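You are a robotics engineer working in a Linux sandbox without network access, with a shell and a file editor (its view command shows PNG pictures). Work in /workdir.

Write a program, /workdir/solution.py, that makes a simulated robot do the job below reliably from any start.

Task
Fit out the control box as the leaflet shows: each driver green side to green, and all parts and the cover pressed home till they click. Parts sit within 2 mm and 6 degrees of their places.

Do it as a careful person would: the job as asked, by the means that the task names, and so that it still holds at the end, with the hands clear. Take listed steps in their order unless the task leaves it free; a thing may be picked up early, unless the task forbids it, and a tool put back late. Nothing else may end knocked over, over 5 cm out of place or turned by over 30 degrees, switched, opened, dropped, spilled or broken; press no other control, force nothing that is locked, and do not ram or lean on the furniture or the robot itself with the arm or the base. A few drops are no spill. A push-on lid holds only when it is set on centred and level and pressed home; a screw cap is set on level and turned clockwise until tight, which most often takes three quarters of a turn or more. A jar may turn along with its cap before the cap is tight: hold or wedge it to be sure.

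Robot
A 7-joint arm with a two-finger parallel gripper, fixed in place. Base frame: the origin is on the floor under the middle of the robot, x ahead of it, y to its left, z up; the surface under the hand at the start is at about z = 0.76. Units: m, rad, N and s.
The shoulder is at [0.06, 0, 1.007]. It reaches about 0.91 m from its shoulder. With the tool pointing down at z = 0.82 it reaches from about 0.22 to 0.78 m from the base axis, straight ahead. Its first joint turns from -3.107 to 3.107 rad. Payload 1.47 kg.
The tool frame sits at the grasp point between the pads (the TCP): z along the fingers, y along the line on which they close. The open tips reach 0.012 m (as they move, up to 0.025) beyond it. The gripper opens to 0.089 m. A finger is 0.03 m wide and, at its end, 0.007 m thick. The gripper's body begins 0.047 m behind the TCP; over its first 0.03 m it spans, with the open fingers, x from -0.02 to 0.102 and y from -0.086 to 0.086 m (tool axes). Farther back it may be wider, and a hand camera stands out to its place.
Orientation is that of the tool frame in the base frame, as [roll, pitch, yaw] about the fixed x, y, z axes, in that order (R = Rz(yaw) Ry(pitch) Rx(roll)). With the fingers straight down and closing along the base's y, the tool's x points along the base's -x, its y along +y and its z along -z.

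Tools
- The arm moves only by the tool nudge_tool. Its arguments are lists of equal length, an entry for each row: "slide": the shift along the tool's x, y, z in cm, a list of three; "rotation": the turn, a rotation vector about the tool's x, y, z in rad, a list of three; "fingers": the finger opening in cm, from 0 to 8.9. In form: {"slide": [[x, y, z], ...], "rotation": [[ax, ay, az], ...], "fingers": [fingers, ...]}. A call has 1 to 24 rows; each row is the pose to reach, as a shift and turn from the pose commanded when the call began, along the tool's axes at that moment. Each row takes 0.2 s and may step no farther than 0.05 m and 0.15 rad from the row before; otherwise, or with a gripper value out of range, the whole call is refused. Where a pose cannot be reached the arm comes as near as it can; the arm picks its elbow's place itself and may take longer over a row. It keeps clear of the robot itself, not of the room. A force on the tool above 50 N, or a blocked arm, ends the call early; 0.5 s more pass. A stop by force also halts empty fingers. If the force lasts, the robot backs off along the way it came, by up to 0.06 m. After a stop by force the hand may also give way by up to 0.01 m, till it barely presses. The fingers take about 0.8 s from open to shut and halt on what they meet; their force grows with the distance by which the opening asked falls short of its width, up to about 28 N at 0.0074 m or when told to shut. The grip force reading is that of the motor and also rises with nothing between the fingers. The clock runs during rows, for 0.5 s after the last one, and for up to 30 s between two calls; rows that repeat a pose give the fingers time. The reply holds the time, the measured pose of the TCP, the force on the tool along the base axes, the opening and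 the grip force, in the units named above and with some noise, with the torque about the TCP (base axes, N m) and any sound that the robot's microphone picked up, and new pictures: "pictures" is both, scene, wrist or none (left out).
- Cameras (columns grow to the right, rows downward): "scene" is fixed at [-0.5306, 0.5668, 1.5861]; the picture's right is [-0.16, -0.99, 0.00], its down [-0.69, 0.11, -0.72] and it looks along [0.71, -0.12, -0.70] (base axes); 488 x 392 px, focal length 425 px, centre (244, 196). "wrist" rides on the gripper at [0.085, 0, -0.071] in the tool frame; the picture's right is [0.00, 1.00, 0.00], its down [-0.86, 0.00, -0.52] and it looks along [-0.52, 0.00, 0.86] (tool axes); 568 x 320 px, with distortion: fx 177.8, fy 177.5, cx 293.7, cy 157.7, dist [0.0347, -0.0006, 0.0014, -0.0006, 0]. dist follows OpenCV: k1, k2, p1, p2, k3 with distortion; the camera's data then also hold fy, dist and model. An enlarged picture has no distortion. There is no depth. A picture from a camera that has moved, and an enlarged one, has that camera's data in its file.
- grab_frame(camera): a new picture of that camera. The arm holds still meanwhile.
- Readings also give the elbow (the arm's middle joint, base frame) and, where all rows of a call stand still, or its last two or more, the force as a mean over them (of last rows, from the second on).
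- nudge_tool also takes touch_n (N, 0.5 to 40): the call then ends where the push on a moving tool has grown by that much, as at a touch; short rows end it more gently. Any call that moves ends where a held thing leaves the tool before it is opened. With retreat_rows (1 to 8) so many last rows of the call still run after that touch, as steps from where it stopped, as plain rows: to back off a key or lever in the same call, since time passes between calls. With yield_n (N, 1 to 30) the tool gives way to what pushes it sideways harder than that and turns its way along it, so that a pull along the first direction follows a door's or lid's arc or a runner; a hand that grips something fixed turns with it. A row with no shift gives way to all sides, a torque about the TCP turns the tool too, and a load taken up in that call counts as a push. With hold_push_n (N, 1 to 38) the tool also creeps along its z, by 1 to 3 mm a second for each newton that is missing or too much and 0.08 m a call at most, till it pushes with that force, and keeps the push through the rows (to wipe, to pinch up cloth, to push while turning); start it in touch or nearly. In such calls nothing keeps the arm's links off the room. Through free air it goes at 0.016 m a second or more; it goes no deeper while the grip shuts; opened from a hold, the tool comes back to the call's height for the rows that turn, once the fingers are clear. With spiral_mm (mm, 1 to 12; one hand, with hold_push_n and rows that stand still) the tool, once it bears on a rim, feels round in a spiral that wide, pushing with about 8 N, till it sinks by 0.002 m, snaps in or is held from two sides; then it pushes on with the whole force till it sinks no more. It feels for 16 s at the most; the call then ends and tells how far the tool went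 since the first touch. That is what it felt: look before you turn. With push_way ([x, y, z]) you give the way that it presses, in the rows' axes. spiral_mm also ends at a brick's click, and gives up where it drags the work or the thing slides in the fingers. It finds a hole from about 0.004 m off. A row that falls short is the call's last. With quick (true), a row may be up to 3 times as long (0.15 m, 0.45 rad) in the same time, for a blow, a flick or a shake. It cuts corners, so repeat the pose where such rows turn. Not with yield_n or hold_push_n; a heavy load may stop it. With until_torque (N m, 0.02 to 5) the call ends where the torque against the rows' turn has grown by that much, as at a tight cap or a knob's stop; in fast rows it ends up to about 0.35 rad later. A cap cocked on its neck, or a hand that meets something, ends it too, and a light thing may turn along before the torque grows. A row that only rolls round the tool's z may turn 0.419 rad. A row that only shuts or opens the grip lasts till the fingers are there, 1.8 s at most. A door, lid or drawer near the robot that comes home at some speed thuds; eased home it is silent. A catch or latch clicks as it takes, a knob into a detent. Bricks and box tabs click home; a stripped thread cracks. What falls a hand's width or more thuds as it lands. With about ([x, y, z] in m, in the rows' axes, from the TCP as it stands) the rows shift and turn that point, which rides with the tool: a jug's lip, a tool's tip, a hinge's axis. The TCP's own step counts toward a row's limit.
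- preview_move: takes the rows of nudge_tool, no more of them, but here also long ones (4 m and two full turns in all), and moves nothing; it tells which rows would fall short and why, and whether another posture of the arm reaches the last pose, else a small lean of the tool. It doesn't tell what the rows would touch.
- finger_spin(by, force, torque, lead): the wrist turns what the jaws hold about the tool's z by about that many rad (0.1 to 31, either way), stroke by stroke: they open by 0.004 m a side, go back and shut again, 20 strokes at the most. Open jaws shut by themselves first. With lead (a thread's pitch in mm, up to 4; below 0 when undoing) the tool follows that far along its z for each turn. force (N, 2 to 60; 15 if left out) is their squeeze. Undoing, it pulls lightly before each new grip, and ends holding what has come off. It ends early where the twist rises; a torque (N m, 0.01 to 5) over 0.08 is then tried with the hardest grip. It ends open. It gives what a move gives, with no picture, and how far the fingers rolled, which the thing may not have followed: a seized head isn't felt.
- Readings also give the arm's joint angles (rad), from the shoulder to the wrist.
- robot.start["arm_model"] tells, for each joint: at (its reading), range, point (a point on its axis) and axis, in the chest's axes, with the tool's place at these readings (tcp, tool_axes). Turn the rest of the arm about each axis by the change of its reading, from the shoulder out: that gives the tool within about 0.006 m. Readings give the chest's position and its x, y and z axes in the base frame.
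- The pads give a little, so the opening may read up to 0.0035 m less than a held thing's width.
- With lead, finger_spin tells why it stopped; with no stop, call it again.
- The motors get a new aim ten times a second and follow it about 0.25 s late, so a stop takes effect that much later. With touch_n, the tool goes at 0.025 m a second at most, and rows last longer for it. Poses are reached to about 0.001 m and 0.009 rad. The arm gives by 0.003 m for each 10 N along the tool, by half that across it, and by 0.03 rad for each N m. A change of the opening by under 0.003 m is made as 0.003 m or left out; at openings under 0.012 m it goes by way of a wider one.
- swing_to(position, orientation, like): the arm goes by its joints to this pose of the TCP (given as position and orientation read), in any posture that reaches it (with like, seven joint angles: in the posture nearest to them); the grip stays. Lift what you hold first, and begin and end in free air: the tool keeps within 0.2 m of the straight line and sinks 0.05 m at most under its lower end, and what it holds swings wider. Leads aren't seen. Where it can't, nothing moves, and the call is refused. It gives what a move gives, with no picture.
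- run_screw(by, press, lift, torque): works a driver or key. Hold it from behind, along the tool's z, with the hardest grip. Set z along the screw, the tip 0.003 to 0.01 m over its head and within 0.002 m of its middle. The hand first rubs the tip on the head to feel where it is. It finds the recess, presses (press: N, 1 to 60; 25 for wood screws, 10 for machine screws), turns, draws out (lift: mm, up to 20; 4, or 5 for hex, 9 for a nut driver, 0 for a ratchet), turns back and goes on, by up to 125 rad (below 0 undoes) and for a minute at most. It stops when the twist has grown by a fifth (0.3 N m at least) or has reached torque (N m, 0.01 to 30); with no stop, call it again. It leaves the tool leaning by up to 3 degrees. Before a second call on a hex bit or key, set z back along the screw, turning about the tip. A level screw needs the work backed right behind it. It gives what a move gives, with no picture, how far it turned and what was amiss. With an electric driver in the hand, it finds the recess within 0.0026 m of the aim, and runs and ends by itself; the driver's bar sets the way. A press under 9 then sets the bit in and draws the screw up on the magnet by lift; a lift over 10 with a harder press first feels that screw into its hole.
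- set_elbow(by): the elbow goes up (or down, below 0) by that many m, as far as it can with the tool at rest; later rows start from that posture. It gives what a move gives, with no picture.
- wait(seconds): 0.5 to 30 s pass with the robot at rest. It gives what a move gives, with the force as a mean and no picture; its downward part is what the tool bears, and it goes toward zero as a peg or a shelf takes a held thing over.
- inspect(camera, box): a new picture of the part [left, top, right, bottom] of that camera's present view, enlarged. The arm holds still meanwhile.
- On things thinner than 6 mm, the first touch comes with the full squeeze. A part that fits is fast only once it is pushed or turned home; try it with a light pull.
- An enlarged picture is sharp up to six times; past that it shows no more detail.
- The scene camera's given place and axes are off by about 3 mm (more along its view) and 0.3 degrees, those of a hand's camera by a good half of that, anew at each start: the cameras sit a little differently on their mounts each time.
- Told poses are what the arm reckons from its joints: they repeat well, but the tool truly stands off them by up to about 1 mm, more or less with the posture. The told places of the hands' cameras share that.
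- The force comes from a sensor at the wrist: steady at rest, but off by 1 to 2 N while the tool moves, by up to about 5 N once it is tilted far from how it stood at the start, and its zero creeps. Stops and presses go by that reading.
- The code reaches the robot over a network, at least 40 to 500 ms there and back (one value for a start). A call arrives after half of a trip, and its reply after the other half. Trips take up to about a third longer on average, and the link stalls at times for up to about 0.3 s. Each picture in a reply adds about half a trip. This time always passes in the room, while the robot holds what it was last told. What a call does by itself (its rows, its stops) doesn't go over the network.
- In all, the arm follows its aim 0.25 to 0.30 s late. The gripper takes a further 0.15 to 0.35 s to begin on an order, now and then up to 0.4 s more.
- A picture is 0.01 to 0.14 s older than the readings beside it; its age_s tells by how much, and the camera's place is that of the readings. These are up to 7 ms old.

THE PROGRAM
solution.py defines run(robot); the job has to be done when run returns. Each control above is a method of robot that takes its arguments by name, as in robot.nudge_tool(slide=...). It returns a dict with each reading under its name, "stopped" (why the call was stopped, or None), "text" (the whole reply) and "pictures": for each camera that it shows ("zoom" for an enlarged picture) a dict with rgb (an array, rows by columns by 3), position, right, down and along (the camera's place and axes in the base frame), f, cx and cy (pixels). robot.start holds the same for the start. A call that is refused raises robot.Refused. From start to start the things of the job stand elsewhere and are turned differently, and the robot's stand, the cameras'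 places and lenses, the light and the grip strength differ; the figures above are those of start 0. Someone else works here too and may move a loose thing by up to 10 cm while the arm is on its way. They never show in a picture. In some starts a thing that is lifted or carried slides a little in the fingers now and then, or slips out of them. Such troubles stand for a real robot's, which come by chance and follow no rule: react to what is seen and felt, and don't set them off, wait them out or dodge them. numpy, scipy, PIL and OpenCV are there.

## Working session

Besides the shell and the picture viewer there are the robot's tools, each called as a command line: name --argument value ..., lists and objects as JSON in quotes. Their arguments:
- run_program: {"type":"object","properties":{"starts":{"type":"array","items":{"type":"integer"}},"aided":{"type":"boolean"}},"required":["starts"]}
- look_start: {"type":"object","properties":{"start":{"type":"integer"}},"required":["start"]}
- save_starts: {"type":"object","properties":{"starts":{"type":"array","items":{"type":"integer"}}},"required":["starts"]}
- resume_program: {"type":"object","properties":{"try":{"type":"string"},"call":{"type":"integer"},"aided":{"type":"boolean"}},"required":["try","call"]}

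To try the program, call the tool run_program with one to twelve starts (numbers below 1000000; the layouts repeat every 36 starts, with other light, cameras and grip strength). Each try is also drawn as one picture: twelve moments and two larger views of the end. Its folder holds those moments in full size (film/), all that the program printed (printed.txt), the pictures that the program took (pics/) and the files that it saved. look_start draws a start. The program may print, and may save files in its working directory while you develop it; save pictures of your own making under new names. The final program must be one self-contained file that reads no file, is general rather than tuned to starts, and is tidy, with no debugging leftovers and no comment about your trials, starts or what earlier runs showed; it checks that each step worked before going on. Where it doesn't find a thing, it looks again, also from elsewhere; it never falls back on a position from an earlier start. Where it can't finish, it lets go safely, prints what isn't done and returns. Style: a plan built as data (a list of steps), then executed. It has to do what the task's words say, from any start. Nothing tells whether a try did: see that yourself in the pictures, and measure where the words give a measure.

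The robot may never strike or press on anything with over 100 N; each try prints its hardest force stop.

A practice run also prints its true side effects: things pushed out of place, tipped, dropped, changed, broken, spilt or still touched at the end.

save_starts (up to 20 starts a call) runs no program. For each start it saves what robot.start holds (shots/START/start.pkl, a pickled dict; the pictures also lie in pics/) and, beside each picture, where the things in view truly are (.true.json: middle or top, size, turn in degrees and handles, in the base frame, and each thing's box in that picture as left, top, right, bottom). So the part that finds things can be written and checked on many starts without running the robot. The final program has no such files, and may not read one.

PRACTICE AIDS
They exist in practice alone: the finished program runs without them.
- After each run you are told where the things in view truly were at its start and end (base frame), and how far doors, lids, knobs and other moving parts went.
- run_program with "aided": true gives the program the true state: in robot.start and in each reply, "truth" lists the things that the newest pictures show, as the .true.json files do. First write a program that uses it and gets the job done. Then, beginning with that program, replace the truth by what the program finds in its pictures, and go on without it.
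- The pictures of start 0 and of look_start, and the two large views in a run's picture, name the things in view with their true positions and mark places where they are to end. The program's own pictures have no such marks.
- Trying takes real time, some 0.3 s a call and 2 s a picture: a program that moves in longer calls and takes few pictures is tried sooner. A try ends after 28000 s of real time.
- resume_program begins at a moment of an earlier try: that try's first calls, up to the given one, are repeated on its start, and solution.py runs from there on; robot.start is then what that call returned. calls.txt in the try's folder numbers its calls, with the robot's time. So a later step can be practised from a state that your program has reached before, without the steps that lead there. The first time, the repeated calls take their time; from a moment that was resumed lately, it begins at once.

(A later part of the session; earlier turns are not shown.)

```bash
cd /workdir; cat src/a_geom.py src/d_arm.py
```

```text
"""Fit out the control box: four drivers, two fuses, the relay and the cover.

The parts lie on their sides. Each one is carried to a clear spot at the bench's
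front edge, gripped there from the side, turned upright, lined up over its socket
with the wrist camera and pressed home. Lengths are in mm, angles in rad, and a
pose is a 4 x 4 matrix in the base frame.
"""
import re
from collections import namedtuple
from contextlib import suppress
from functools import lru_cache
from itertools import product

import cv2
import numpy as np
from numpy.lib.stride_tricks import sliding_window_view
from scipy.spatial import ConvexHull
from scipy.spatial.transform import Rotation

BENCH = 760.0
X, Y, Z = np.eye(3)


class Trouble(Exception):
    """A step did not go as planned and may be tried again."""


class NoRoom(Trouble):
    """The hand can't get to a place."""


# ---------------------------------------------------------------- geometry

def unit(v):
    return v / np.maximum(np.linalg.norm(v, axis=-1, keepdims=True), 1e-12)


def shift(v):
    pose = np.eye(4)
    pose[:3, 3] = v
    return pose


def turn(v):
    pose = np.eye(4)
    pose[:3, :3] = cv2.Rodrigues(np.asarray(v, float))[0]
    return pose


def turn_about(point, v):
    return shift(point) @ turn(v) @ shift(-point)


def turn_onto(a, b):
    """The shortest turn that takes one direction onto another, as a vector."""
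    return unit(np.cross(a, b)) * np.arccos(np.clip(a @ b, -1, 1))


def inverse(pose):
    return np.linalg.inv(pose)


def carry(pose, points):
    return np.asarray(points) @ pose[:3, :3].T + pose[:3, 3]


def turn_vector(pose):
    return Rotation.from_matrix(pose[:3, :3]).as_rotvec()


def heading(v):
    return np.arctan2(v[1], v[0])


def level(angle):
    return np.array([np.cos(angle), np.sin(angle), 0.0])


def wrap(angle, period=2 * np.pi):
    return (angle + period / 2) % period - period / 2


def axes_of(pose):
    return shift(-pose[:3, 3]) @ pose


def lattice(*axes):
    return np.stack(np.meshgrid(*axes, indexing="ij"), -1).reshape(-1, len(axes))


def sheet(xs, ys, z):
    return lattice(xs, ys, [z]).reshape(len(xs), len(ys), 3)


def gap(a, b):
    """The level distance between two points."""
    return np.linalg.norm((a - b)[:2])


class Shape:
    """A rigid thing made of blocks (x0, x1, y0, y1, z0, z1, colour)."""

    def __init__(self, blocks, step=1.2):
        self.blocks = blocks
        bounds = np.array([b[:6] for b in blocks], float).reshape(-1, 3, 2)
        self.lo, self.hi = bounds.min(2), bounds.max(2)
        self.colours = sorted({b[6] for b in blocks})
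        self.colour = np.array([self.colours.index(b[6]) for b in blocks])
        self.middle = (self.lo.min(0) + self.hi.max(0)) / 2
        self.radius = np.linalg.norm(self.hi.max(0) - self.middle)
        self.corners = np.concatenate([lattice(*b) for b in bounds])
        sides = ConvexHull(self.corners).equations
        weight = np.average((self.lo + self.hi) / 2, 0, (self.hi - self.lo).prod(1))
        feet = weight - (sides @ [*weight, 1])[:, None] * sides[:, :3]
        self.rests = -sides[(feet @ sides[:, :3].T + sides[:, 3]).max(1) < 1e-6, :3]
        points, axes = [], []
        for lo, hi in zip(self.lo, self.hi):
            for axis in range(3):
                count = min(int((hi - lo)[axis] / step), 24)
                spans = [(lo[k], hi[k]) for k in range(3)]
                spans[axis] = np.linspace(lo[axis], hi[axis], count + 2)[1:-1]
                points.append(lattice(*spans))
                axes += [axis] * (4 * count)
        self.edge_points, self.edge_ways = np.concatenate(points), np.eye(3)[axes]

    def cast(self, origin, rays):
        """Each ray's first hit: distance in ray lengths, block (-1: none) and face axis."""
        slope = (1 / np.where(np.abs(rays) < 1e-9, 1e-9, rays)).astype(np.float32)
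        enter, leave = [], np.inf
        for k in range(3):
            a = slope[:, k, None] * (self.lo[:, k] - origin[k]).astype(np.float32)
            b = slope[:, k, None] * (self.hi[:, k] - origin[k]).astype(np.float32)
            enter.append(np.minimum(a, b))
            leave = np.minimum(leave, np.maximum(a, b))
        hit = np.maximum(np.maximum(enter[0], enter[1]), enter[2])
        hit[(hit > leave) | (hit < 0)] = np.inf
        rows, block = np.arange(len(rays)), hit.argmin(1)
        face = np.argmax([e[rows, block] for e in enter], 0)
        hit = hit[rows, block]
        return hit, np.where(np.isfinite(hit), block, -1), face

    def lowest(self, pose):
        return carry(pose, self.corners)[:, 2].min()

    def settled(self, pose, floor=BENCH):
        """The nearest pose in which the shape rests on a level floor."""
        ups = self.rests @ pose[:3, :3].T
        pose = turn_about(carry(pose, self.middle), turn_onto(ups[ups[:, 2].argmax()], Z)) @ pose
        return shift(Z * (floor - self.lowest(pose))) @ pose

    def height(self, points):
        """The height of the shape's top at the points (in the shape's frame); 0 beside it."""
        over = ((points[:, None, :2] > self.lo[:, :2]) & (points[:, None, :2] < self.hi[:, :2])).all(2)
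        return (over * self.hi[:, 2]).max(1)

    def cheeks(self, axis):
        """Points on the two outermost faces across an axis, which a grip along it bears on."""
        sides = []
        for bounds, end in ((self.lo, self.lo[:, axis].min()), (self.hi, self.hi[:, axis].max())):
            outer = np.abs(bounds[:, axis] - end) < 0.5
            lo, hi = self.lo[outer].min(0), self.hi[outer].max(0)
            lo[axis] = hi[axis] = end
            sides.append(np.unique(lattice(*np.linspace(lo, hi, 13)[1::2].T), axis=0))
        return np.array(sides)

    def distance(self, points):
        """How far the points (in the shape's frame) are from the shape."""
        gaps = np.maximum(np.maximum(self.lo - points[:, None], points[:, None] - self.hi), 0)
        return np.sqrt((gaps ** 2).sum(2).min(1))


def surface(things, points):
    """The height of the bench, or of whichever of the (shape, pose) pairs stands there."""
    tops = [pose[2, 3] + shape.height(carry(inverse(pose), points)) for shape, pose in things]
    return np.max([np.where(top > pose[2, 3], top, 0) for top, (_, pose) in zip(tops, things)]
                  + [np.full(len(points), BENCH)], 0)


# ---------------------------------------------------------------- the arm

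CAMERA = np.array([85.0, 0.0, -71.0])
TIP = np.array([0.0, 0.0, 24.7])
WRIST = np.array([0.0, 0.0, -247.0])
WRIST_OFFSET = 76.0
REACH = 645.0
PALM_SLOPE = 0.75  # Rays that point farther down in the picture than this meet the hand's body.
NOTHING = np.zeros((0, 3))


def tool_axes(yaw, tilt=0.0):
    """Fingers down, the camera toward `yaw`; a positive tilt raises the camera."""
    return turn(Z * (yaw + np.pi)) @ turn(Y * tilt) @ np.diag([-1.0, 1, -1, 1])


def tool_at(point, axes, anchor=TIP):
    """The pose with these axes that has a point of the tool at a point of the room."""
    return shift(point - carry(axes, anchor)) @ axes


def tilt_of(pose):
    return np.arccos(np.clip(-pose[2, 2], -1, 1))


def finger_points(opening):
    """Points on the outline of the fingers' ends."""
    tips = lattice(np.linspace(-15, 15, 9), opening / 2 + np.array([0, 3.5, 7]), [TIP[2]])
    backs = [lattice(np.linspace(-15, 15, count), [opening / 2 + thick], [z]) for z, thick, count in ((14, 8, 7), (0, 15, 3))]
    one = np.concatenate([tips, *backs])
    return np.r_[one, one * [1, -1, 1]]


def swept_points(opening):
    """Points around the space that the fingers' ends pass through as they shut."""
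    ys = np.linspace(-1, 1, 13)
    sides = [lattice([-15, 15], ys * (opening / 2 + thick), [z]) for z, thick in ((20, 7.3), (14, 8), (7, 11), (0, 15))]
    return np.concatenate([lattice(np.linspace(-15, 15, 11), ys * (opening / 2 + 7), [TIP[2]]), *sides])


def fingers_shape(opening):
    half = opening / 2
    return Shape([block for side in (-1, 1) for block in (
        (-15, 15, side * half, side * (half + 7), -30, TIP[2], "black"),
        (-15, 15, side * half, side * (half + 15), -40, 5, "black"))], 50)


BODY_POINTS = np.concatenate([lattice([-15, 15], [-55, 55], [-25]),
                              lattice([-22, 20, 60, 104], [-88, -45, 0, 45, 88], [-47]),
                              lattice([-60, 0, 100], [-65, 65], [-125]), lattice([-70, 70], [-70, 70], [-215])])


def glide(start, goal, spin=None, pace=30.0):
    """Poses that take the fingertips straight to the goal, turning by `spin` about the vertical."""
    if spin is None:
        spin = wrap(heading(goal[:3, 1]) - heading(start[:3, 1]))
    rest = turn_vector(inverse(start) @ turn(-spin * Z) @ goal)
    first, last = carry(start, TIP), carry(goal, TIP)
    angle = abs(spin) + np.linalg.norm(rest)
    count = int(max((np.linalg.norm(last - first) + 25 * angle) / pace, angle / 0.125)) + 1
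    return [tool_at(first + s * (last - first), turn(s * spin * Z) @ axes_of(start) @ turn(s * rest))
            for s in np.arange(1, count + 1) / count]


class Arm:
    """The robot's controls in mm, with the newest readings."""

    def __init__(self, robot):
        self.robot = robot
        start = robot.start
        model, chest = start["arm_model"], np.array(start["chest axes"])
        self.hinges = 1000 * (start["chest position"] + model["point"] @ chest), model["axis"] @ chest
        self.shoulder = self.hinges[0][1]
        self.opening = 89.0
        self.clicks = 0
        self.read(start)
        self.first_pose, self.first_joints = self.pose, self.joints
        self.lens = start["pictures"]["wrist"]
        self.camera = inverse(self.pose) @ camera_pose(self.lens)
        self.mount = np.eye(4)

    def read(self, reply):
        self.pose = shift(1000 * np.array(reply["position"]))
        self.pose[:3, :3] = Rotation.from_euler("xyz", reply["orientation"]).as_matrix()
        self.aim = self.pose
        self.tip = carry(self.pose, TIP)
        self.joints = np.array(reply["joint angles"])
        self.width = 1000 * reply["gripper_width"]
        self.force = np.array(reply.get("mean force", reply["contact_force"]))
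        self.clicks += bool(re.search("heard:.*(snap|click)", reply["text"]))
        return reply["stopped"]

    def look(self, point=None, size=0.0, others=()):
        """A picture of the wrist camera: all of it, or `size` mm high around a point."""
        half = middle = whole = np.array(self.lens["rgb"].shape[1::-1]) / 2
        if point is not None:
            seen = carry(inverse(self.pose @ self.camera), point)
            slope = np.clip(seen[:2] / max(seen[2], 1), -2, 2)
            bulge = 1 + self.lens["dist"][0] * slope @ slope
            half = whole * np.clip(size * self.lens["f"] / max(seen[2], 1) / (2 * whole[1]), 0.15, 1)
            middle = np.clip((self.lens["cx"], self.lens["cy"]) + self.lens["f"] * bulge * slope, half, 2 * whole - half)
        reply = self.robot.inspect(camera="wrist", box=[int(v) for v in (*(middle - half), *(middle + half))])
        return View(reply["pictures"]["zoom"], self.pose @ self.camera, self.mount, others)

    def nudge(self, poses, pressing=False, **options):
        """One call's rows; tells whether a force that was to be expected ended it."""
        steps = [inverse(self.aim) @ pose for pose in poses]
        stopped = self.read(self.robot.nudge_tool(
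            slide=[(s[:3, 3] / 10).tolist() for s in steps], rotation=[turn_vector(s).tolist() for s in steps],
            fingers=[self.opening / 10] * len(steps), **options))
        miss = inverse(poses[-1]) @ self.pose
        if stopped and not ((pressing or options) and "force" in stopped):
            raise Trouble(stopped.split(";")[0])
        if not stopped and max(np.linalg.norm(miss[:3, 3]), 80 * np.linalg.norm(turn_vector(miss))) > 40:
            raise Trouble("the arm fell short")
        # The joints move in small steps, so after a short move the aim is a better guide than the reading.
        if not stopped and np.linalg.norm(miss[:3, 3]) < 1.2 and np.linalg.norm(steps[-1][:3, 3]) < 40:
            self.aim = moved(poses[-1], 0.3 * np.r_[miss[:3, 3], turn_vector(miss)])
        return bool(stopped)

    def follow(self, poses, **options):
        """Go through the poses; tells whether a force that was to be expected ended it."""
        poses = [self.within_reach(pose) for pose in list(poses) + poses[-1:] * 2]
        while poses:
            rows = [row for a, b in zip([self.aim] + poses, poses[:30]) for row in glide(a, b, pace=45)] + poses[30:]
            count = 20 if len(rows) > 24 else 24
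            if self.nudge(rows[:count], **options):
                return True
            poses = rows[count:]
        return False

    def move(self, goal, pace=30.0):
        self.follow(glide(self.aim, goal, pace=pace))

    def rise(self, by):
        self.move(shift(by * Z) @ self.aim, pace=15)

    def rise_to(self, height):
        if self.tip[2] < BENCH + height:
            self.move(shift(Z * (BENCH + height - self.tip[2])) @ self.aim)

    def lift_elbow(self):
        self.read(self.robot.set_elbow(by=0.2))

    def grip(self, opening):
        self.opening = opening
        self.follow([self.aim] * 2)

    def feel(self, goal, force=3.0):
        """Go straight to the goal, slower toward the end; tells whether a touch came first."""
        length = np.linalg.norm(goal[:3, 3] - self.aim[:3, 3])
        near = shift(unit(self.aim[:3, 3] - goal[:3, 3]) * min(length, 7)) @ goal
        return self.follow(glide(self.aim, near, pace=3.5) + glide(near, goal, pace=1.2), touch_n=force)

    def bear_down(self, upright, zero):
        """Push a little harder, with the tool as it stood and no side force; tells whether the force limit ended it."""
        lever, force = self.tip - self.shoulder, self.force - zero
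        inward = unit(lever * [1, 1, 0]) * lever[2] / gap(self.tip, self.shoulder) * (force[2] > 2)
        righting = turn_about(carry(self.aim, TIP), 0.5 * turn_vector(upright @ inverse(self.pose)))
        goal = shift((2.5 if force[2] < 38 else 1.2) * (inward - Z) + 0.15 * force * [1, 1, 0]) @ righting @ self.aim
        stopped = self.follow([goal], pressing=True)
        self.aim = self.pose if stopped else goal
        return stopped

    def press(self, limit, travel, balk=None):
        """Press down from a touch till it clicks, then ease off. Tells whether it did, and how far the tool sank.

        It also ends at the force `limit`, after `travel` mm, or at the force `balk` if nothing gives.
        """
        upright, zero, clicks = self.pose, self.force * [1, 1, 0], self.clicks
        stopped, top = self.bear_down(upright, zero), self.tip[2]
        for _ in range(40):
            sunk = top - self.tip[2]
            if stopped or self.clicks > clicks or np.linalg.norm(self.force) > limit or sunk > travel:
                break
            if balk and self.force[2] > balk and sunk < 0.55:
                break
            stopped = self.bear_down(upright, zero)
        sunk = top - self.tip[2]
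        self.move(self.pose, pace=10)
        return self.clicks > clicks, sunk

    # ------------------------------------------------------------ reach and posture

    def wrist(self, pose):
        """Where the wrist joint would be, counted from the shoulder, and how far the tool would be twisted on it."""
        lever = carry(pose, WRIST) - self.shoulder
        x, y, _ = (unit(lever * [1, 1, 0]) - 0.45 * Z) @ pose[:3, :3]
        twist = np.arctan2(y, x)
        return lever - WRIST_OFFSET * pose[:3, :3] @ level(twist), twist

    def within_reach(self, pose):
        """The pose, drawn level toward the robot if the arm is too short for it."""
        lever = self.wrist(pose)[0]
        excess = np.hypot(*lever[:2]) - np.sqrt(max(REACH ** 2 - lever[2] ** 2, 0))
        return shift(-max(excess, 0) * unit(lever * [1, 1, 0])) @ pose

    def strain(self, pose):
        """A cost for stretching the arm and twisting the wrist; over 100 where it can't be done."""
        lever, twist = self.wrist(pose)
        slack = REACH - np.linalg.norm(lever)
        return max(31 - slack, 0) / 12 + 100 * max(3 - slack, 0) + 0.08 * twist ** 2 + 10 * max(abs(twist) - 2.5, 0)

    def spin_to(self, goal):
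        """The turn about the vertical that reaches the goal without running the wrist into its stop."""
        (here, now), (there, then) = self.wrist(self.pose), self.wrist(goal)
        if abs(now + self.joints[6]) > 4.5:
            now -= 2 * np.pi * np.sign(now)
        return then - now + wrap(heading(there) - heading(here))

    def pose_at(self, joints):
        pose = self.first_pose
        for point, axis, angle in reversed(list(zip(*self.hinges, joints - self.first_joints))):
            pose = turn_about(point, angle * axis) @ pose
        return pose

    def untangle(self):
        """If the shoulder or the wrist has turned over, draw the hand back and up and set them right."""
        base, roll, bend = self.joints[[0, 4, 5]]
        bearing = heading(self.wrist(self.pose)[0])
        if abs(wrap(base - bearing)) < 1.7 and abs(roll) < (1.4 if bend < 0 else 2.7):
            return
        for reach, height in ((gap(self.tip, self.shoulder) - 30, 100), (430, 300)):
            point = self.shoulder * [1, 1, 0] + reach * level(heading(self.tip - self.shoulder))
            with suppress(Trouble):
                self.move(tool_at(point + Z * max(BENCH + height, self.tip[2]), axes_of(self.pose)))
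        usual = np.array([bearing, 0.1, 0, 1.4, 0, 1.64, 0])
        for joints in np.linspace(self.joints, usual, 2 + int(np.abs(usual - self.joints).max() / 0.4))[1:]:
            pose = self.pose_at(joints)
            if self.read(self.robot.swing_to(position=(pose[:3, 3] / 1000).tolist(), like=joints.tolist(),
                                             orientation=Rotation.from_matrix(pose[:3, :3]).as_euler("xyz").tolist())):
                raise Trouble("the arm was stopped")
```

```bash
cd /workdir; cat src/e_room.py
```

```text
# ---------------------------------------------------------------- the bench and what is on it

def bench_grid(edge, pitch, height, depths):
    """Points on the stretch of bench where the things of the job may lie."""
    return carry(edge, sheet(np.arange(*depths, pitch), np.arange(-800, 800, pitch), height))


class Room:
    """What is known of the bench, and how to move over it without touching anything."""

    def __init__(self, arm):
        self.arm = arm
        self.edge = None
        self.poses = {}
        self.fitted = []
        self.views = []
        self.details = []
        self.emptied = []
        self.doubted = []
        self.carried, self.load = None, NOTHING
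        self.stale = False

    def parts(self):
        """The parts in the box, as (shape, pose) pairs."""
        return [(part.shape, self.poses[BOX] @ part.seat) for part in self.fitted]

    def things(self):
        return [thing for thing in self.poses.items() if thing[0] is not self.carried] + self.parts()

    def relief(self, middle):
        """A function for the height of what stands under points near a place, or within a margin of them."""
        heights = surface(self.things(), (middle + square(241, 1)).reshape(-1, 3)).reshape(241, 241)
        grown = [cv2.dilate(heights, np.ones((size, size))) for size in (1, 3, 5, 7)]
        return lambda points, margin=1: grown[margin][tuple(np.clip(points - middle + 120.5, 0, 240).astype(int).T[:2])].T

    def refit(self, shape, views):
        """Make a big thing's pose better with close pictures of a piece of it."""
        poses = self.poses[shape], fit(shape, self.poses[shape], views, (3, 2, 1.5, 1), (2, 2, 0.01, 1e-4, 1e-4, 0.02))
        self.poses[shape] = max(poses, key=lambda pose: support(shape, pose, views, 1))

    def remember(self, view, more=()):
        """Note which of a picture's rays end on the bench or on a known thing."""
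        view.clear = cv2.erode(cv2.medianBlur(view.colour("ground"), 3), np.ones((2, 2)))
        for shape, pose in [*self.things(), *more]:
            if shape is not TRAY:
                view.clear = np.maximum(view.clear, view.outline(shape, pose))
        view.clear[int(max(view.centre[1] + PALM_SLOPE * view.focal, 0)):] = 0
        return view

    def doubt(self, points, views, margin):
        """For each row of points, how many were never seen to be clear."""
        height = np.maximum(points[..., 2:] - BENCH - margin, 0)
        clear = (self.depth(points) < 12) | (height[..., 0] > 290)
        for view, share in product(views, (0, 0.5, 1)):
            column = points * [1, 1, 0] + Z * (BENCH + share * height)
            clear = np.maximum(clear, view.sample(view.clear, column))
        return np.clip(1.6 - 2 * clear, 0, 1).sum(1)

    def risk(self, points, views, margin):
        """For each row of points, how many are in doubt or come near a known thing."""
        flat = points.reshape(-1, 3)
        near = np.zeros(len(flat))
        for shape, pose in self.things():
            local = carry(inverse(pose), flat)
            close = np.linalg.norm(local - shape.middle, axis=1) < shape.radius + margin
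            near[close] = np.maximum(near[close], np.clip(1.5 - 1.5 * shape.distance(local[close]) / margin, 0, 2))
        return 2 * near.reshape(points.shape[:2]).sum(1) + self.doubt(points, views, margin)

    def depth(self, points):
        """How far the points lie behind the bench's front edge."""
        return carry(inverse(self.edge), points)[..., 0]

    def body_risk(self, poses, extra=NOTHING):
        points = np.r_[BODY_POINTS, self.load, extra]
        return 2 * self.risk(np.array([carry(pose, points) for pose in poses]), self.views, 8)

    def best(self, poses, costs, extra=NOTHING):
        """The index of the pose that is easiest to reach and least likely to touch anything."""
        strains = np.array([self.arm.strain(pose) for pose in poses])
        if strains.min() > 100:
            raise NoRoom("out of reach")
        return (costs + np.where(strains > 100, np.inf, strains) + self.body_risk(poses, extra)).argmin()

    def aloft(self, pose, height, inward, upright):
        """The pose raised to a height; if asked, also away from the bench's edge, and with the fingers straight down."""
        tip = carry(pose, TIP)
        tip += Z * max(BENCH + height - tip[2], 0) + inward * np.clip(125 - self.depth(tip), 0, 75) * self.edge[:3, 0]
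        return tool_at(tip, turn(upright * turn_onto(pose[:3, 2], -Z)) @ axes_of(pose))

    def route(self, up, over, spin, back, early, extra):
        """A way from one raised pose to another that climbs only where it must, and the cost of its climbing.

        It bends by `back` toward the robot, and makes the share `early` of its turn in its first half.
        """
        blend = [up] + glide(up, over, spin)
        middle = (carry(up, TIP) + carry(over, TIP)) / 2 - back * self.edge[:3, 0]
        via = tool_at(middle, axes_of(blend[int(early * (len(blend) - 1))]))
        first = wrap(heading(via[:3, 1]) - heading(up[:3, 1]) - early * spin) + early * spin
        way, lifts = [up] + glide(up, via, first) + glide(via, over, spin - first), np.arange(0, 280, 25)
        table = [[self.arm.within_reach(shift(lift * Z) @ pose) for lift in lifts] for pose in way]
        levels = np.array([(self.body_risk(row, extra) + lifts / 80).argmin() if risk > 0.3 else 0
                           for row, risk in zip(table, self.body_risk([row[0] for row in table], extra))])
        apart = np.abs(np.arange(len(way)) - np.arange(len(way))[:, None])
        levels = (levels - np.maximum(apart - 1, 0)).max(1)
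        return [row[k] for row, k in zip(table, levels)], lifts[levels].mean() / 50

    def sink(self, goal):
        """Come down to the goal warily, since somebody may have put a thing there."""
        if self.arm.follow(glide(self.arm.aim, goal, pace=10), touch_n=12):
            self.stale = True
            self.arm.rise(20)
            raise Trouble("something is in the way")

    def travel(self, goal):
        """Go to the goal by the lowest way that is clear; a load is kept over the bench, where it could be found again."""
        arm = self.arm
        arm.untangle()
        extra = lattice([-16, 16], np.array([-1, 1]) * (arm.width / 2 + 10), [TIP[2] + 6])
        hang = carry(goal, TIP)[2] - carry(goal, np.r_[extra, self.load])[:, 2].min()
        far, spin = gap(arm.tip, carry(goal, TIP)) > 70, arm.spin_to(goal)
        height = hang + (70 if far else 14)
        # Turning while the hand leans much can turn the wrist over.
        hazard = 6 * max(tilt_of(arm.pose) - 0.3, tilt_of(goal) - 0.3, 0) * min(abs(spin) + far, 1.5)
        ways = product((0,) if self.carried else (0, 120), (0.5, 0, 1), {0, far and bool(self.carried)}, {0, hazard > 0.3})
        least = np.inf
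        for cost, (back, early, inward, upright) in sorted(
                (0.02 * w[0] + 0.3 * (w[1] != 0.5) - 1.5 * w[2] - hazard * w[3], w) for w in ways):
            if cost < least - 0.2:
                ends = [self.aloft(pose, height, inward, upright) for pose in (arm.aim, goal)]
                way, climb = self.route(*ends, spin, back, early, extra)
                way, descent = glide(arm.aim, way[0], pace=20) + way[1:], glide(way[-1], goal, pace=20)
                twist = max(abs(arm.wrist(pose)[1]) for pose in way)
                cost += climb + self.body_risk(way + descent, extra).sum() + 10 * max(twist - 2.9, 0)
                if cost < least:
                    least, chosen = cost, way + [pose for pose in descent if carry(pose, TIP)[2] > BENCH + hang + 60]
        if chosen[-1][2, 3] - goal[2, 3] < 8:
            arm.follow(chosen + glide(chosen[-1], goal, pace=20))
        else:
            arm.follow(chosen)
            self.sink(goal)

    def stand_over(self, point, offsets, yaw=None, spins=(0, -0.5, 0.5, -1, 1, -1.5, 1.5, -2, 2), tilt=0.0, unlike=None):
        """Go to where a point lies at one of some offsets in the tool's frame, to see it unlike from another eye."""
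        bearing = heading(point - self.arm.shoulder)
        yaw = bearing if yaw is None else yaw
        poses, costs = [], []
        for offset, spin, lean, rise in product(offsets, spins, (0, 0.15, 0.3, 0.45, 0.6), (0, 40, 90)):
            axes = turn(-lean * level(bearing + np.pi / 2)) @ tool_axes(yaw + spin, tilt)
            poses.append(tool_at(point, axes, offset + Z * rise))
            costs.append(abs(spin) + 2 * lean + rise / 20)
            if unlike is not None:
                apart = np.linalg.norm(unit(carry(poses[-1], CAMERA) - point) - unit(unlike - point))
                costs[-1] += 20 * max(0.5 - apart, 0)
        fingers = finger_points(self.arm.width)[::4]
        pose = poses[self.best(poses, costs, fingers)]
        if self.body_risk([pose], fingers)[0] > 10:
            raise NoRoom("the hand has no room to look")
        self.travel(pose)

    # ------------------------------------------------------------ the big things

    def overview(self):
        """Find the bench's front edge and, roughly, the box, the cover and the tray."""
        arm = self.arm
        arm.untangle()
        for bearing in (0, 0.6, -0.6):
            arm.rise_to(300)
            goal = tool_at(590 * level(bearing) + Z * (BENCH + 520), tool_axes(bearing, 0.4), CAMERA)
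            arm.follow(glide(arm.aim, goal, arm.spin_to(goal)))
            arm.lift_elbow()
            view = arm.look()
            edge, contrast = front_edge(view)
            grid = bench_grid(edge, 4, 0, (40, 330))
            found = {shape: fit(shape, standing_poses(shape, view, grid, 1)[0], [view], (8, 6, 4, 3), FLAT)
                     for shape in (BOX, COVER, TRAY)}
            if self.fitted and found[BOX][:3, 0] @ self.poses[BOX][:3, 0] < 0:
                found[BOX] = found[BOX] @ turn(np.pi * Z)
            if contrast > 0.1 and support(BOX, found[BOX], [view], 3) > 0.1:
                self.poses, self.edge = found, edge
                self.views = [self.remember(view)]
                return
        raise Trouble("the control box is nowhere to be seen")

    def measure_box(self):
        """Fit the box from three sides, which also tells how the camera sits on the hand."""
        arm, middle = self.arm, carry(self.poses[BOX], BOX.middle)
        views = []
        for spin, tilt in ((0.9, 0), (0, 0.3), (-0.9, 0)):
            self.stand_over(middle, [(35, 0, 115)], heading(middle) + spin, (0, -0.3, 0.3, -0.6, 0.6), tilt)
            views.append(arm.look(middle, 165, self.parts()))
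            self.views.append(self.remember(arm.look()))
        pose, mount = calibrate(BOX, self.poses[BOX], views)
        if min(support(BOX, pose, [view], 1) for view in views) < 0.2:
            raise Trouble("the box is not where it was seen")
        self.poses[BOX], arm.mount = pose, mount
        for view in self.views + self.details:
            view.pose = view.told @ mount
        trays = [fit(TRAY, self.poses[TRAY] @ turn(flip * Z), self.details, (5, 3, 2, 1.5), FLAT) for flip in (0, np.pi)]
        self.poses[TRAY] = max(trays, key=lambda tray: support(TRAY, tray, self.details, 1.5))

    def locate(self, shape):
        """Find the box or the cover anew, since somebody may have moved it."""
        arm, near = self.arm, self.poses[shape][:3, 3] * [1, 1, 0] + Z * BENCH
        aside = np.array([60, 0, 30]) * (self.carried is COVER)
        self.stand_over(near, [aside + (45, 0, 250)])
        view = arm.look(near, 380)
        poses = [shift(near) @ turn(heading(self.poses[shape][:3, 0]) * Z)] + standing_poses(shape, view, near + square(64, 4), 2)
        poses = [fit(shape, pose, [view], (6, 4, 3, 2), FLAT) for pose in poses]
        pose = max(poses, key=lambda p: colour_score(shape, p, view))
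        middle, views = carry(pose, shape.middle), []
        self.poses[shape] = pose
        for offset in ((70, 0, 130), (0, 30, 140)):
            self.stand_over(middle, [aside + offset])
            views.append(arm.look(middle, 200, self.parts() * (shape is BOX)))
        self.poses[shape] = fit(shape, pose, views, (4, 3, 2, 1.5, 1), FLAT)
        if support(shape, self.poses[shape], views, 1.5) < 0.15:
            self.stale = True
            raise Trouble("the box or its cover is not where it was seen")
        return self.poses[shape]

    # ------------------------------------------------------------ the loose parts

    def scan(self, spot):
        """Two pictures from above that show the bench from front to back around a spot."""
        self.stand_over(spot, [(-20, 0, 345)], heading(self.edge[:3, 0]), (0,), 0.2)
        self.keep(self.arm.look())
        return [self.arm.look(spot + way * self.edge[:3, 0], 230, self.parts()) for way in (-85, 85)]

    def keep(self, view):
        """Add a wide picture to the first few and the last few."""
        self.views = self.views[:6] + self.views[6:][-3:] + [self.remember(view)]

    def survey(self, stations=(-60, 230), depths=(170,)):
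        """Scan the bench at stations along its edge, counted from the box, and at depths behind the edge."""
        along = carry(inverse(self.edge), self.poses[BOX][:3, 3])[1]
        self.emptied, self.details = [], []
        for depth, station in product(depths, stations):
            spot = carry(self.edge, [depth, along + station, 0])
            if gap(spot, self.arm.shoulder) < 950:
                with suppress(NoRoom):
                    self.details += self.scan(spot)

    def doubts(self, place):
        """How often something near this place has proved not to be the part that was sought."""
        return sum(gap(place, other) < 30 for other in self.doubted)

    def patches(self, colour, views, grid):
        """Patches of a colour as (score, place) pairs, with less weight on those that proved to be something else."""
        found = []
        for view in views:
            for score, place in spots(view, colour, grid):
                rise = surface(self.things(), place[None])[0] + 8 - place[2]
                place = place + (view.eye - place) * rise / (view.eye[2] - place[2])
                found.append((score * 0.3 ** self.doubts(place), place))
        return found

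    def sightings(self, colour, near=None):
        """Where a colour shows, the likeliest first: in the survey, or else in a new scan around a point."""
        if near is None:
            found = [(score * np.interp(self.depth(place), (280, 360), (1, 0.4)), place)
                     for score, place in self.patches(colour, self.details, bench_grid(self.edge, 2, 8, (0, 560)))
                     if all(gap(place, other) > 16 for other in self.emptied)]
        else:
            spot = near * [1, 1, 0] + Z * BENCH
            found = self.patches(colour, self.scan(spot), spot + 8 * Z + square(160, 2))
            found = [(score / (50 + gap(place, near)), place) for score, place in found]
        places = []
        for _, place in sorted(found, key=lambda spot: -spot[0]):
            if gap(place, self.arm.shoulder) < 880 and all(gap(place, other) > 16 for other in places):
                places.append(place)
        return places

    def close_look(self, colour, near):
        """Two close pictures of a part that should lie near a point, and the point made better."""
        arm = self.arm
        self.stand_over(near, [(60, 0, 100)], heading(near - arm.shoulder) + 1.3 * np.sin(2 * self.doubts(near)))
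        self.keep(arm.look())
        found = self.patches(colour, [arm.look(near, 120, self.parts())], near + square(50, 2))
        if not found:
            return None, near
        near = max(found, key=lambda spot: spot[0] / (15 + gap(spot[1], near)))[1]
        first = arm.look(near, 80, self.parts())
        offsets = [(-10, 30, 100), (-10, -30, 100), (45, 85, 95), (45, -85, 95)]
        self.stand_over(near, offsets, heading(arm.pose[:3, 0]), (0, -0.4, 0.4), unlike=first.eye)
        return [first, arm.look(near, 80, self.parts())], near
```

```bash
cd /workdir; cat src/f_hand.py
```

```text
# ---------------------------------------------------------------- handling

SIDE_TILT = 1.38
Grasp = namedtuple("Grasp", "tool opening width cheeks")


def grip_axes(across, lean=0.0):
    """Tool axes that close along a direction and point down, but for a lean about that direction."""
    down = unit(across * across[2] - Z)
    axes = np.eye(4)
    axes[:3, :3] = np.array([np.cross(across, down), across, down]).T
    return axes @ turn(-lean * Y)


def tilted_pose(corner, yaw, tilt=SIDE_TILT):
    """The hand tilted, or on its side, with the lower corner of the fingertips at a point."""
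    return tool_at(corner, tool_axes(yaw, tilt), TIP - 15 * X)


def coverage(tool, cheeks):
    """The share of the worse covered of two faces that lies between the fingers."""
    x, _, z = carry(inverse(tool), cheeks).transpose(2, 0, 1)
    return (np.clip(15 - np.abs(x), 0, 1) * np.clip(TIP[2] - z, 0, 1)).mean(1).min()


class Hand:
    """Finding loose parts, gripping them, turning them upright and setting them down."""

    def __init__(self, arm, room):
        self.arm, self.room = arm, room
        self.stage = None
        self.grasp = None
        self.held = None
        self.tare = 0.0
        self.start_afresh()

    def start_afresh(self):
        """Forget the part that was handled last."""
        self.last_seen = None
        self.fresh = []
        self.failed = []
        self.shoved = 0
        self.room.doubted = []

    # ------------------------------------------------------------ finding

    def examine(self, part, near, expected):
        """How surely the part lies near a point, and its pose."""
        room = self.room
        views, near = room.close_look(part.colour, near)
        if not views:
            return 0, None
        for shape in (BOX, TRAY):
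            if shape.distance(carry(inverse(room.poses[shape]), [near]))[0] < 15:
                room.refit(shape, views)
        score, pose = find_pose(part.shape, views, near, room.things(), expected)
        self.fresh = [room.remember(view, [(part.shape, pose)]) for view in views]
        if any(np.linalg.norm(pose[:3, 3] - seat[:3, 3]) < 8 for _, seat in room.parts()):
            return 0, None
        return score * (0.4 + 0.6 * max(share_of_colour(part.shape, pose, v, part.colour) for v in views)), pose

    def places(self, colour):
        """Places to look for a part: where it was, around there, and then all over the bench."""
        room = self.room
        for place in room.sightings(colour)[:3] if self.last_seen is None else [self.last_seen]:
            yield place
            if self.last_seen is not None or not room.doubts(place):
                with suppress(NoRoom):
                    yield from room.sightings(colour, place)[:2]
        self.last_seen = None
        for stations, depths, count in (((-60, 230), (170,), 2), ((320, 60, -220, -460), (170, 410), 6)):
            room.survey(stations, depths)
            for _ in range(count):
                yield from room.sightings(colour)[:1]

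    def find(self, part, expected=None):
        """The pose of a loose part."""
        for place in self.places(part.colour):
            try:
                score, pose = self.examine(part, place, expected)
            except NoRoom:
                score, pose = 0, shift(place)
            self.room.emptied.append(place)
            if score > 0.28:
                self.last_seen = carry(pose, part.shape.middle)
                return pose
            if pose is not None:
                self.room.doubted.append(place)
        raise Trouble(f"the {part.name} is nowhere to be seen")

    # ------------------------------------------------------------ gripping

    def finger_risk(self, tools, openings):
        """For each pose, how likely the fingers are to come down on something; each failure makes it more wary."""
        fingers = np.array([carry(tool, finger_points(opening)) for tool, opening in zip(tools, openings)])
        ground, wary = self.room.relief(fingers.mean((0, 1))), 1 + 2 * len(self.failed)
        hits = [(fingers[..., 2] < ground(fingers, margin)).sum(1) for margin in (1, 2, 3)]
        return (2 * hits[0] + wary * (0.5 * np.minimum(hits[1], 3) + 0.15 * np.minimum(hits[2], 3))
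                + 0.6 * self.room.doubt(fingers, self.fresh or self.room.views, 1.5))

    def choose(self, options):
        """The best of some (grasp, cost) pairs and its cost, sparing those like the ones that have failed."""
        options = [option for option in options if self.arm.strain(option[0].tool) < 100]
        if not options:
            return None, np.inf
        grasps, costs = zip(*options)
        tools = np.array([grasp.tool for grasp in grasps])
        costs = costs + self.finger_risk(tools, [grasp.opening for grasp in grasps])
        for tool, (point, spread) in product(self.failed, ((TIP, 6), (CAMERA, 50))):
            costs += 2.5 * np.exp(-(np.linalg.norm((tools - tool)[:, :3] @ [*point, 1], axis=1) / spread) ** 2)
        best = self.room.best(tools, costs)
        return grasps[best], costs[best]

    def close_on(self, grasp, shape, pose, overshoot=0.0, anyhow=False):
        """Come straight down from just above a grasp and shut the fingers, if need be on whatever sides they meet."""
        arm = self.arm
        arm.grip(grasp.opening)
        self.tare = arm.force[2]
        if arm.feel(shift(-overshoot * Z) @ grasp.tool):
            arm.rise(0.3)
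        self.failed.append(grasp.tool)
        if arm.pose[2, 3] - grasp.tool[2, 3] > 2.5 and coverage(arm.pose, grasp.cheeks) < 0.3:
            raise Trouble("the fingers came down on something")
        arm.grip(0)
        self.grasp = grasp._replace(width=max(arm.width + 0.5, 4.5)) if anyhow else grasp
        self.check_hold()
        self.held = inverse(arm.pose) @ pose
        self.held[1, 3] -= carry(inverse(arm.pose), grasp.cheeks)[..., 1].mean()
        spans = [np.linspace(lo, hi, 2 + int((hi - lo) / 35)) for lo, hi in zip(shape.lo.min(0), shape.hi.max(0))]
        self.room.carried, self.room.load = shape, carry(self.held, lattice(*spans))

    def check_hold(self):
        if abs(self.arm.width - self.grasp.width + 0.5) > 2:
            raise Trouble("the fingers don't hold it as they should")

    def take_from_above(self, grasp, shape, pose, overshoot=0.0, anyhow=False):
        if grasp is None:
            raise Trouble("the fingers have no room")
        self.room.travel(shift(32 * Z) @ grasp.tool)
        self.close_on(grasp, shape, pose, overshoot, anyhow)

    def lift_alone(self):
        """Lift a part a little, and make sure by the weight that nothing else comes with it."""
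        arm, start = self.arm, self.arm.aim
        arm.rise(14)
        arm.grip(0)
        self.check_hold()
        if self.tare - arm.force[2] > 0.6:
            arm.feel(start)
            self.let_go()
            raise Trouble("the fingers caught hold of something else")
        self.failed.pop()

    def top_grasps(self, part, pose):
        """Ways to take a lying part from above, squarely or not, with their costs."""
        shape, ground = part.shape, self.room.relief(pose[:3, 3])
        corners = carry(pose, shape.corners)
        spare = np.clip(0.075 * np.ptp(corners[:, 2]), 0.6, 2)
        for axis, swing, margin in product(range(3), np.arange(-2, 3) * 0.35, (5, 2.5)):
            across, cheeks = carry(turn(swing * Z), pose[:3, axis]), carry(pose, shape.cheeks(axis))
            if abs(across[2]) > 0.65:
                continue
            if abs(across[2]) < 0.04:
                across = unit(across * [1, 1, 0])
            extent, middle = corners @ across, cheeks.mean((0, 1))
            middle += across * ((extent.min() + extent.max()) / 2 - middle @ across)
            opening, down = np.ptp(extent) + 2 * margin, grip_axes(across)[:3, 2]
            swept = swept_points(opening)
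            for lean, slide in product(np.arange(-5, 6) * 0.15, np.arange(-4, 5) * 4):
                axes = grip_axes(across, lean)
                tool = tool_at(middle + slide * unit(axes[:3, 0] * [1, 1, 0]), axes)
                points = carry(tool, swept)
                tool = shift(down * ((points[:, 2] - ground(points)).min() - spare) / -down[2]) @ tool
                covered = coverage(tool, cheeks)
                cost = ((1, 0, 3)[axis] + 5 * abs(swing) + 3 * abs(lean) + 2.5 - margin / 2 + abs(slide) / 12
                        + np.interp(covered, (0.15, 0.35, 1), (9, 4, 0)))
                if covered > 0.15:
                    for flip in (0, np.pi):
                        yield Grasp(tool @ turn(flip * Z), opening, np.ptp(extent), cheeks), cost

    def pushes(self, body, ground):
        """The best few shifts, with their costs, that take some points to where there is room and reach."""
        room, middle = self.room, body.mean(0)
        pushes = np.array([length * level(a) for length in (15, 30, 55, 85) for a in np.arange(24) * np.pi / 12])
        ways = np.concatenate([body + share * pushes[:, None] for share in (0.25, 0.5, 0.75, 1)], 1)
        ends = middle + pushes
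        around = ends[:, None] + [radius * level(a) for radius in (8, 16, 24) for a in np.arange(12) * np.pi / 6]
        views = self.fresh + room.views[-1:]
        costs = (40 * (ways[..., 2] + 1.5 < ground(ways)).mean(1) + 40 * room.doubt(ways, views, 1.5) / ways.shape[1]
                 + 12 * (np.abs(ground(around) - ground(ends)[:, None]) > 1).mean(1) + 0.2 * room.doubt(around, views, 1.5)
                 + np.maximum(45 - room.depth(ends), 0) + np.linalg.norm(pushes, axis=1) / 30
                 + [max(gap(end, self.arm.shoulder) - 710, 0) / 10 for end in ends])
        return [(pushes[k], costs[k]) for k in costs.argsort()[:40]]

    def shoves(self, part, pose):
        """Ways to push a part along with the fingertips, as (cost, tool, opening, push)."""
        corners, ground = carry(pose, part.shape.corners), self.room.relief(pose[:3, 3])
        body = carry(pose, part.shape.edge_points[::len(part.shape.edge_points) // 40])
        stances = [(np.pi, 0), (np.pi, 0.3), (np.pi, 0.5), (np.pi, 0.75), (0, 0), (0, -0.3), *product((1.57, -1.57), (0, 0.4))]
        for (push, cost), (spin, tilt), opening in product(self.pushes(body, ground), stances, (0, 9)):
            course = turn(heading(push) * Z)
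            points, thing = carry(tool_axes(spin, tilt), swept_points(opening)), corners @ course[:3, :3]
            low = points[points[:, 2] < points[:, 2].min() + np.ptp(thing[:, 2]) + 1]
            rear = thing[thing[:, 0] < thing[:, 0].mean(), 2].max()
            for aside in (0, 4, -4):
                place = [thing[:, 0].min() - 2.5 - low[:, 0].max(), thing[:, 1].mean() + aside - low[:, 1].mean(), 0]
                way = np.concatenate([carry(course, points + place) + share * push for share in np.linspace(0, 1, 6)])
                place[2] = (ground(way) - way[:, 2]).max() + 0.8
                overlap = rear - place[2] - points[:, 2].min()
                if overlap > 1.5:
                    yield (cost + 8 / overlap + 2 * abs(tilt) + abs(aside) / 3 + (opening == 0) * gap(push, 0) / 40,
                           course @ shift(place) @ tool_axes(spin, tilt), opening, push + 2.5 * unit(push))

    def shove(self, part, pose):
        """Push a part that is hard to grip into the open, or nearer; gives the pose that it should have then."""
        arm, room = self.arm, self.room
        self.shoved += 1
        options = [option for option in self.shoves(part, pose) if arm.strain(option[1]) < 100]
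        if not options:
            return pose
        costs, tools, openings, pushes = zip(*options)
        costs = costs + self.finger_risk(tools, openings) + room.body_risk([shift(p) @ t for p, t in zip(pushes, tools)])
        _, tool, opening, push = options[room.best(tools, costs)]
        room.travel(shift(32 * Z) @ tool)
        arm.grip(opening)
        if arm.feel(tool):
            arm.rise(0.5)
        start = arm.aim
        arm.follow(glide(start, shift(push) @ start, pace=4), touch_n=4)
        pose = shift((arm.pose - start)[:3, 3] - 2.5 * unit(push)) @ pose
        self.last_seen = carry(pose, part.shape.middle)
        arm.move(shift(-3 * unit(push)) @ arm.aim)
        arm.rise(30)
        arm.grip(32)
        return pose

    def seat_cost(self, tool):
        """The cost of working at a socket so: the camera should have the box in view, the fingers room."""
        room = self.room
        box, fingers = room.poses[BOX], carry(tool, finger_points(20))
        outward = np.clip(carry(inverse(box), tool[:3, 3])[0] / 15, -3, 3) * (tool[:3, 0] @ box[:3, 0])
        return outward + sum(20 * (shape.distance(carry(inverse(pose), fingers)).min() < 3) for shape, pose in room.parts())

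    def upright_grasps(self, part, pose):
        """Ways to take a standing part by its ends so that it can be put on its socket."""
        seat = self.room.poses[BOX] @ part.seat
        cheeks, width = carry(pose, part.shape.cheeks(1)), np.ptp(part.shape.corners[:, 1])
        for sign, lean in product((1, -1), (0, -0.08, 0.08)):
            grip = tool_at(Z * (0.8 + 15 * abs(lean)), grip_axes(sign * Y, lean))
            cost = self.arm.strain(seat @ grip) + self.room.body_risk([seat @ grip])[0] + self.seat_cost(seat @ grip)
            yield Grasp(pose @ grip, width + 10, width, cheeks), cost + 20 * abs(lean)

    # ------------------------------------------------------------ turning upright

    def choose_stage(self):
        """A clear spot at the front edge, with x along the way that the hand points to grip from the side."""
        arm, room = self.arm, self.room
        stages, poses, costs = [], [], []
        for along, depth, slant in product(range(-700, 700, 20), (50, 62), np.arange(-0.9, 1, 0.15)):
            stage = room.edge @ shift([depth, along, 0]) @ turn(slant * Z)
            spot, yaw = stage[:3, 3], heading(stage[:3, 0])
            across, reach = abs(wrap(yaw - heading(spot - arm.shoulder))), gap(spot, arm.shoulder)
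            if across > 1 and 430 < reach < 703:
                stages.append(stage)
                poses.append(tilted_pose(spot, yaw))
                costs.append(2 * abs(across - 1.15) + 2 * abs(slant) + reach / 300 + (62 - depth) / 30)
        rings = [radius * level(a) + height * Z for a in np.arange(20) * np.pi / 10
                 for radius, height in ((20, 4), (40, 4), (65, 30), (90, 62), (120, 75), (120, 150))]
        around = np.array([carry(stage, rings) for stage in stages])
        self.stage = stages[room.best(poses, costs + room.risk(around, room.views, 8))]

    def side_axes(self, pose):
        """The level axis of a part to grip it across, and the way to come at it, its top first."""
        axis = 1 if abs(pose[2, 1]) < abs(pose[2, 0]) + 0.3 else 0
        way = unit(np.cross(pose[:3, axis], Z))
        return axis, way * (-1 if way @ (pose[:3, 2] - 0.3 * self.stage[:3, 0]) > 0 else 1)

    def on_stage(self, pose):
        axis, way = self.side_axes(pose)
        return gap(pose[:3, 3], self.stage[:3, 3]) < 22 and way @ self.stage[:3, 0] > 0.96 and abs(pose[2, axis]) < 0.12

    def take_from_side(self, part, pose):
        """Grip a part on the stage with the hand on its side, and bring the hand upright."""
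        arm, shape = self.arm, part.shape
        axis, way = self.side_axes(pose)
        cheeks, width = carry(pose, shape.cheeks(axis)), np.ptp(shape.corners[:, axis])
        corner = pose[:3, 3] + 10 * way
        if abs(pose[2, 2]) < 0.7:
            # Where the plane through the part at the height of its bite meets the bench.
            corner = carry(pose, part.bite * Z)
            corner += way * (way @ pose[:3, 2]) * pose[2, 2] * (corner[2] - BENCH)
        corner[2] = BENCH + 0.6
        grasp = Grasp(tilted_pose(corner, heading(way)), width + 12, width, cheeks)
        self.room.travel(tool_at(corner + 55 * Z, tool_axes(heading(way))))
        self.room.sink(shift(32 * Z) @ grasp.tool)
        self.close_on(grasp, shape, pose, 2.5)
        self.straighten()
        self.check_hold()
        self.failed.pop()

    def straighten(self):
        """Lift the hand a little and bring the fingers to point down."""
        arm = self.arm
        arm.rise(14)
        arm.move(tool_at(arm.tip + 2 * Z, tool_axes(heading(arm.pose[:3, 1]) + np.pi / 2)))
        arm.lift_elbow()

    def set_down(self, part, goals):
        """Put the held part down in the best of some (pose, cost) pairs, and give that pose."""
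        arm, shape = self.arm, part.shape
        poses, costs, tools = [], [], []
        for (goal, cost), rock in product(goals, np.arange(-3, 4) * 0.07):
            pose = turn_about(goal[:3, 3], rock * (goal @ inverse(self.held))[:3, 1]) @ goal
            tool = pose @ inverse(self.held)
            fingers = carry(tool, finger_points(arm.width))[:, 2].min()
            tools.append(shift(Z * (BENCH - min(fingers, shape.lowest(pose)))) @ tool)
            poses.append(goal)
            costs.append(cost + 10 * abs(rock) + 0.8 * max(shape.lowest(pose) - fingers + 1, 0))
        best = self.room.best(tools, costs)
        self.room.travel(shift(16 * Z) @ tools[best])
        arm.feel(shift(-3 * Z) @ tools[best])
        self.let_go()
        return poses[best]

    def let_go(self):
        """Open the fingers, note where the thing now is, and rise clear of it."""
        arm, room = self.arm, self.room
        arm.grip(self.grasp.width + 9)
        pose = arm.pose @ self.held
        self.last_seen = carry(pose, room.carried.middle)
        if room.carried in room.poses:
            room.poses[room.carried] = pose
        room.carried, room.load = None, NOTHING
        arm.rise(35)

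    def lay_on_stage(self, part, pose):
        """Set the held part down so that its top faces the hand that will come from the side."""
        rest = part.shape.settled(pose)
        rest = shift((self.stage[:3, 3] - rest[:3, 3]) * [1, 1, 0]) @ rest
        swing = heading(self.stage[:3, 0]) - heading(self.side_axes(rest)[1])
        return self.set_down(part, [(turn_about(rest[:3, 3], swing * Z) @ rest, 0)])

    def stand_on_stage(self, part):
        """Set the held part down as it now hangs, turned whichever way suits the hand."""
        rest = part.shape.settled(self.arm.pose @ self.held)
        rest = shift((self.stage[:3, 3] + 10 * self.room.edge[:3, 0] - rest[:3, 3]) * [1, 1, 0]) @ rest
        return self.set_down(part, [(turn_about(rest[:3, 3], swing * Z) @ rest, abs(swing))
                                    for swing in np.arange(-4, 5) * 0.4])

    def bring_to_stage(self, part, pose):
        """Carry a lying part to the stage, or else first shove it into the open; gives its new pose."""
        grasp, cost = self.choose(self.top_grasps(part, pose))
        if cost > 9 + 3 * self.shoved:
            return self.shove(part, pose)
        thin = np.ptp(carry(pose, part.shape.corners)[:, 2]) < 8
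        self.take_from_above(grasp, part.shape, pose, 2.5 * thin, anyhow=True)
        self.lift_alone()
        return self.lay_on_stage(part, pose)

    def take_upright(self, part, pose):
        """Handle a loose part until it hangs in the fingers with its pins down."""
        for _ in range(8):
            grasp, cost = self.choose(self.upright_grasps(part, pose) if pose[2, 2] > 0.97 else [])
            if cost < 20:
                self.take_from_above(grasp, part.shape, pose)
                self.lift_alone()
                return
            if self.on_stage(pose):
                self.take_from_side(part, pose)
                if not part.keyed and self.held[2, 2] < -0.9 and abs(self.held[1, 1]) > 0.9:
                    return
                expected = self.stand_on_stage(part)
            else:
                expected = self.bring_to_stage(part, pose)
            pose = self.find(part, expected)
        raise Trouble(f"the {part.name} won't stay upright")

    def see_held(self, shape):
        """Measure where a part sits in the fingers, in which it may have slid; gives the camera's place."""
        arm = self.arm
        pose = arm.pose @ self.held
        view = arm.look(carry(pose, shape.middle), 22 + 1.6 * shape.radius, [(fingers_shape(self.grasp.width), arm.pose)])
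        results = []
        for slide, rock in product((0, -1.5, 1.5, 3, 5, 7, 9), (0, -0.12, 0.12)):
            start = shift(-slide * Z) @ pose @ turn(rock * Y)
            found = fit(shape, start, [view], (2.5, 1.8, 1.2, 0.8, 0.5), (1.5, 1, 1.5, 0.02, 0.1, 0.02))
            results.append((support(shape, found, [view]) - 0.03 * bool(slide or rock) - 0.004 * slide, found))
        self.held = inverse(arm.pose) @ max(results, key=lambda result: result[0])[1]
        return view.eye

    # ------------------------------------------------------------ after a mishap

    def put_aside(self):
        """Lower what is in the fingers onto a clear spot: a part onto the stage, the cover where it stood."""
        arm, room = self.arm, self.room
        goal = tool_at(self.stage[:3, 3] + 10 * room.edge[:3, 0], axes_of(arm.pose))
        if room.carried in room.poses:
            goal = room.poses[room.carried] @ inverse(self.held)
        arm.rise(15)
        room.travel(shift(35 * Z) @ goal)
        arm.feel(shift(-2 * Z) @ goal)

    def recover(self):
        """Get the hand upright, empty and clear."""
        arm, room = self.arm, self.room
        if tilt_of(arm.pose) > 0.9:
            self.straighten()
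        if room.carried and arm.width > 1.5:
            if room.stale and room.carried not in room.poses:
                room.overview()
                self.choose_stage()
            self.put_aside()
        if room.carried:
            self.let_go()
            self.last_seen[2] = BENCH + 8
        else:
            arm.grip(max(arm.width + 9, 30) if arm.opening == 0 else arm.opening)
            arm.rise(40)
```

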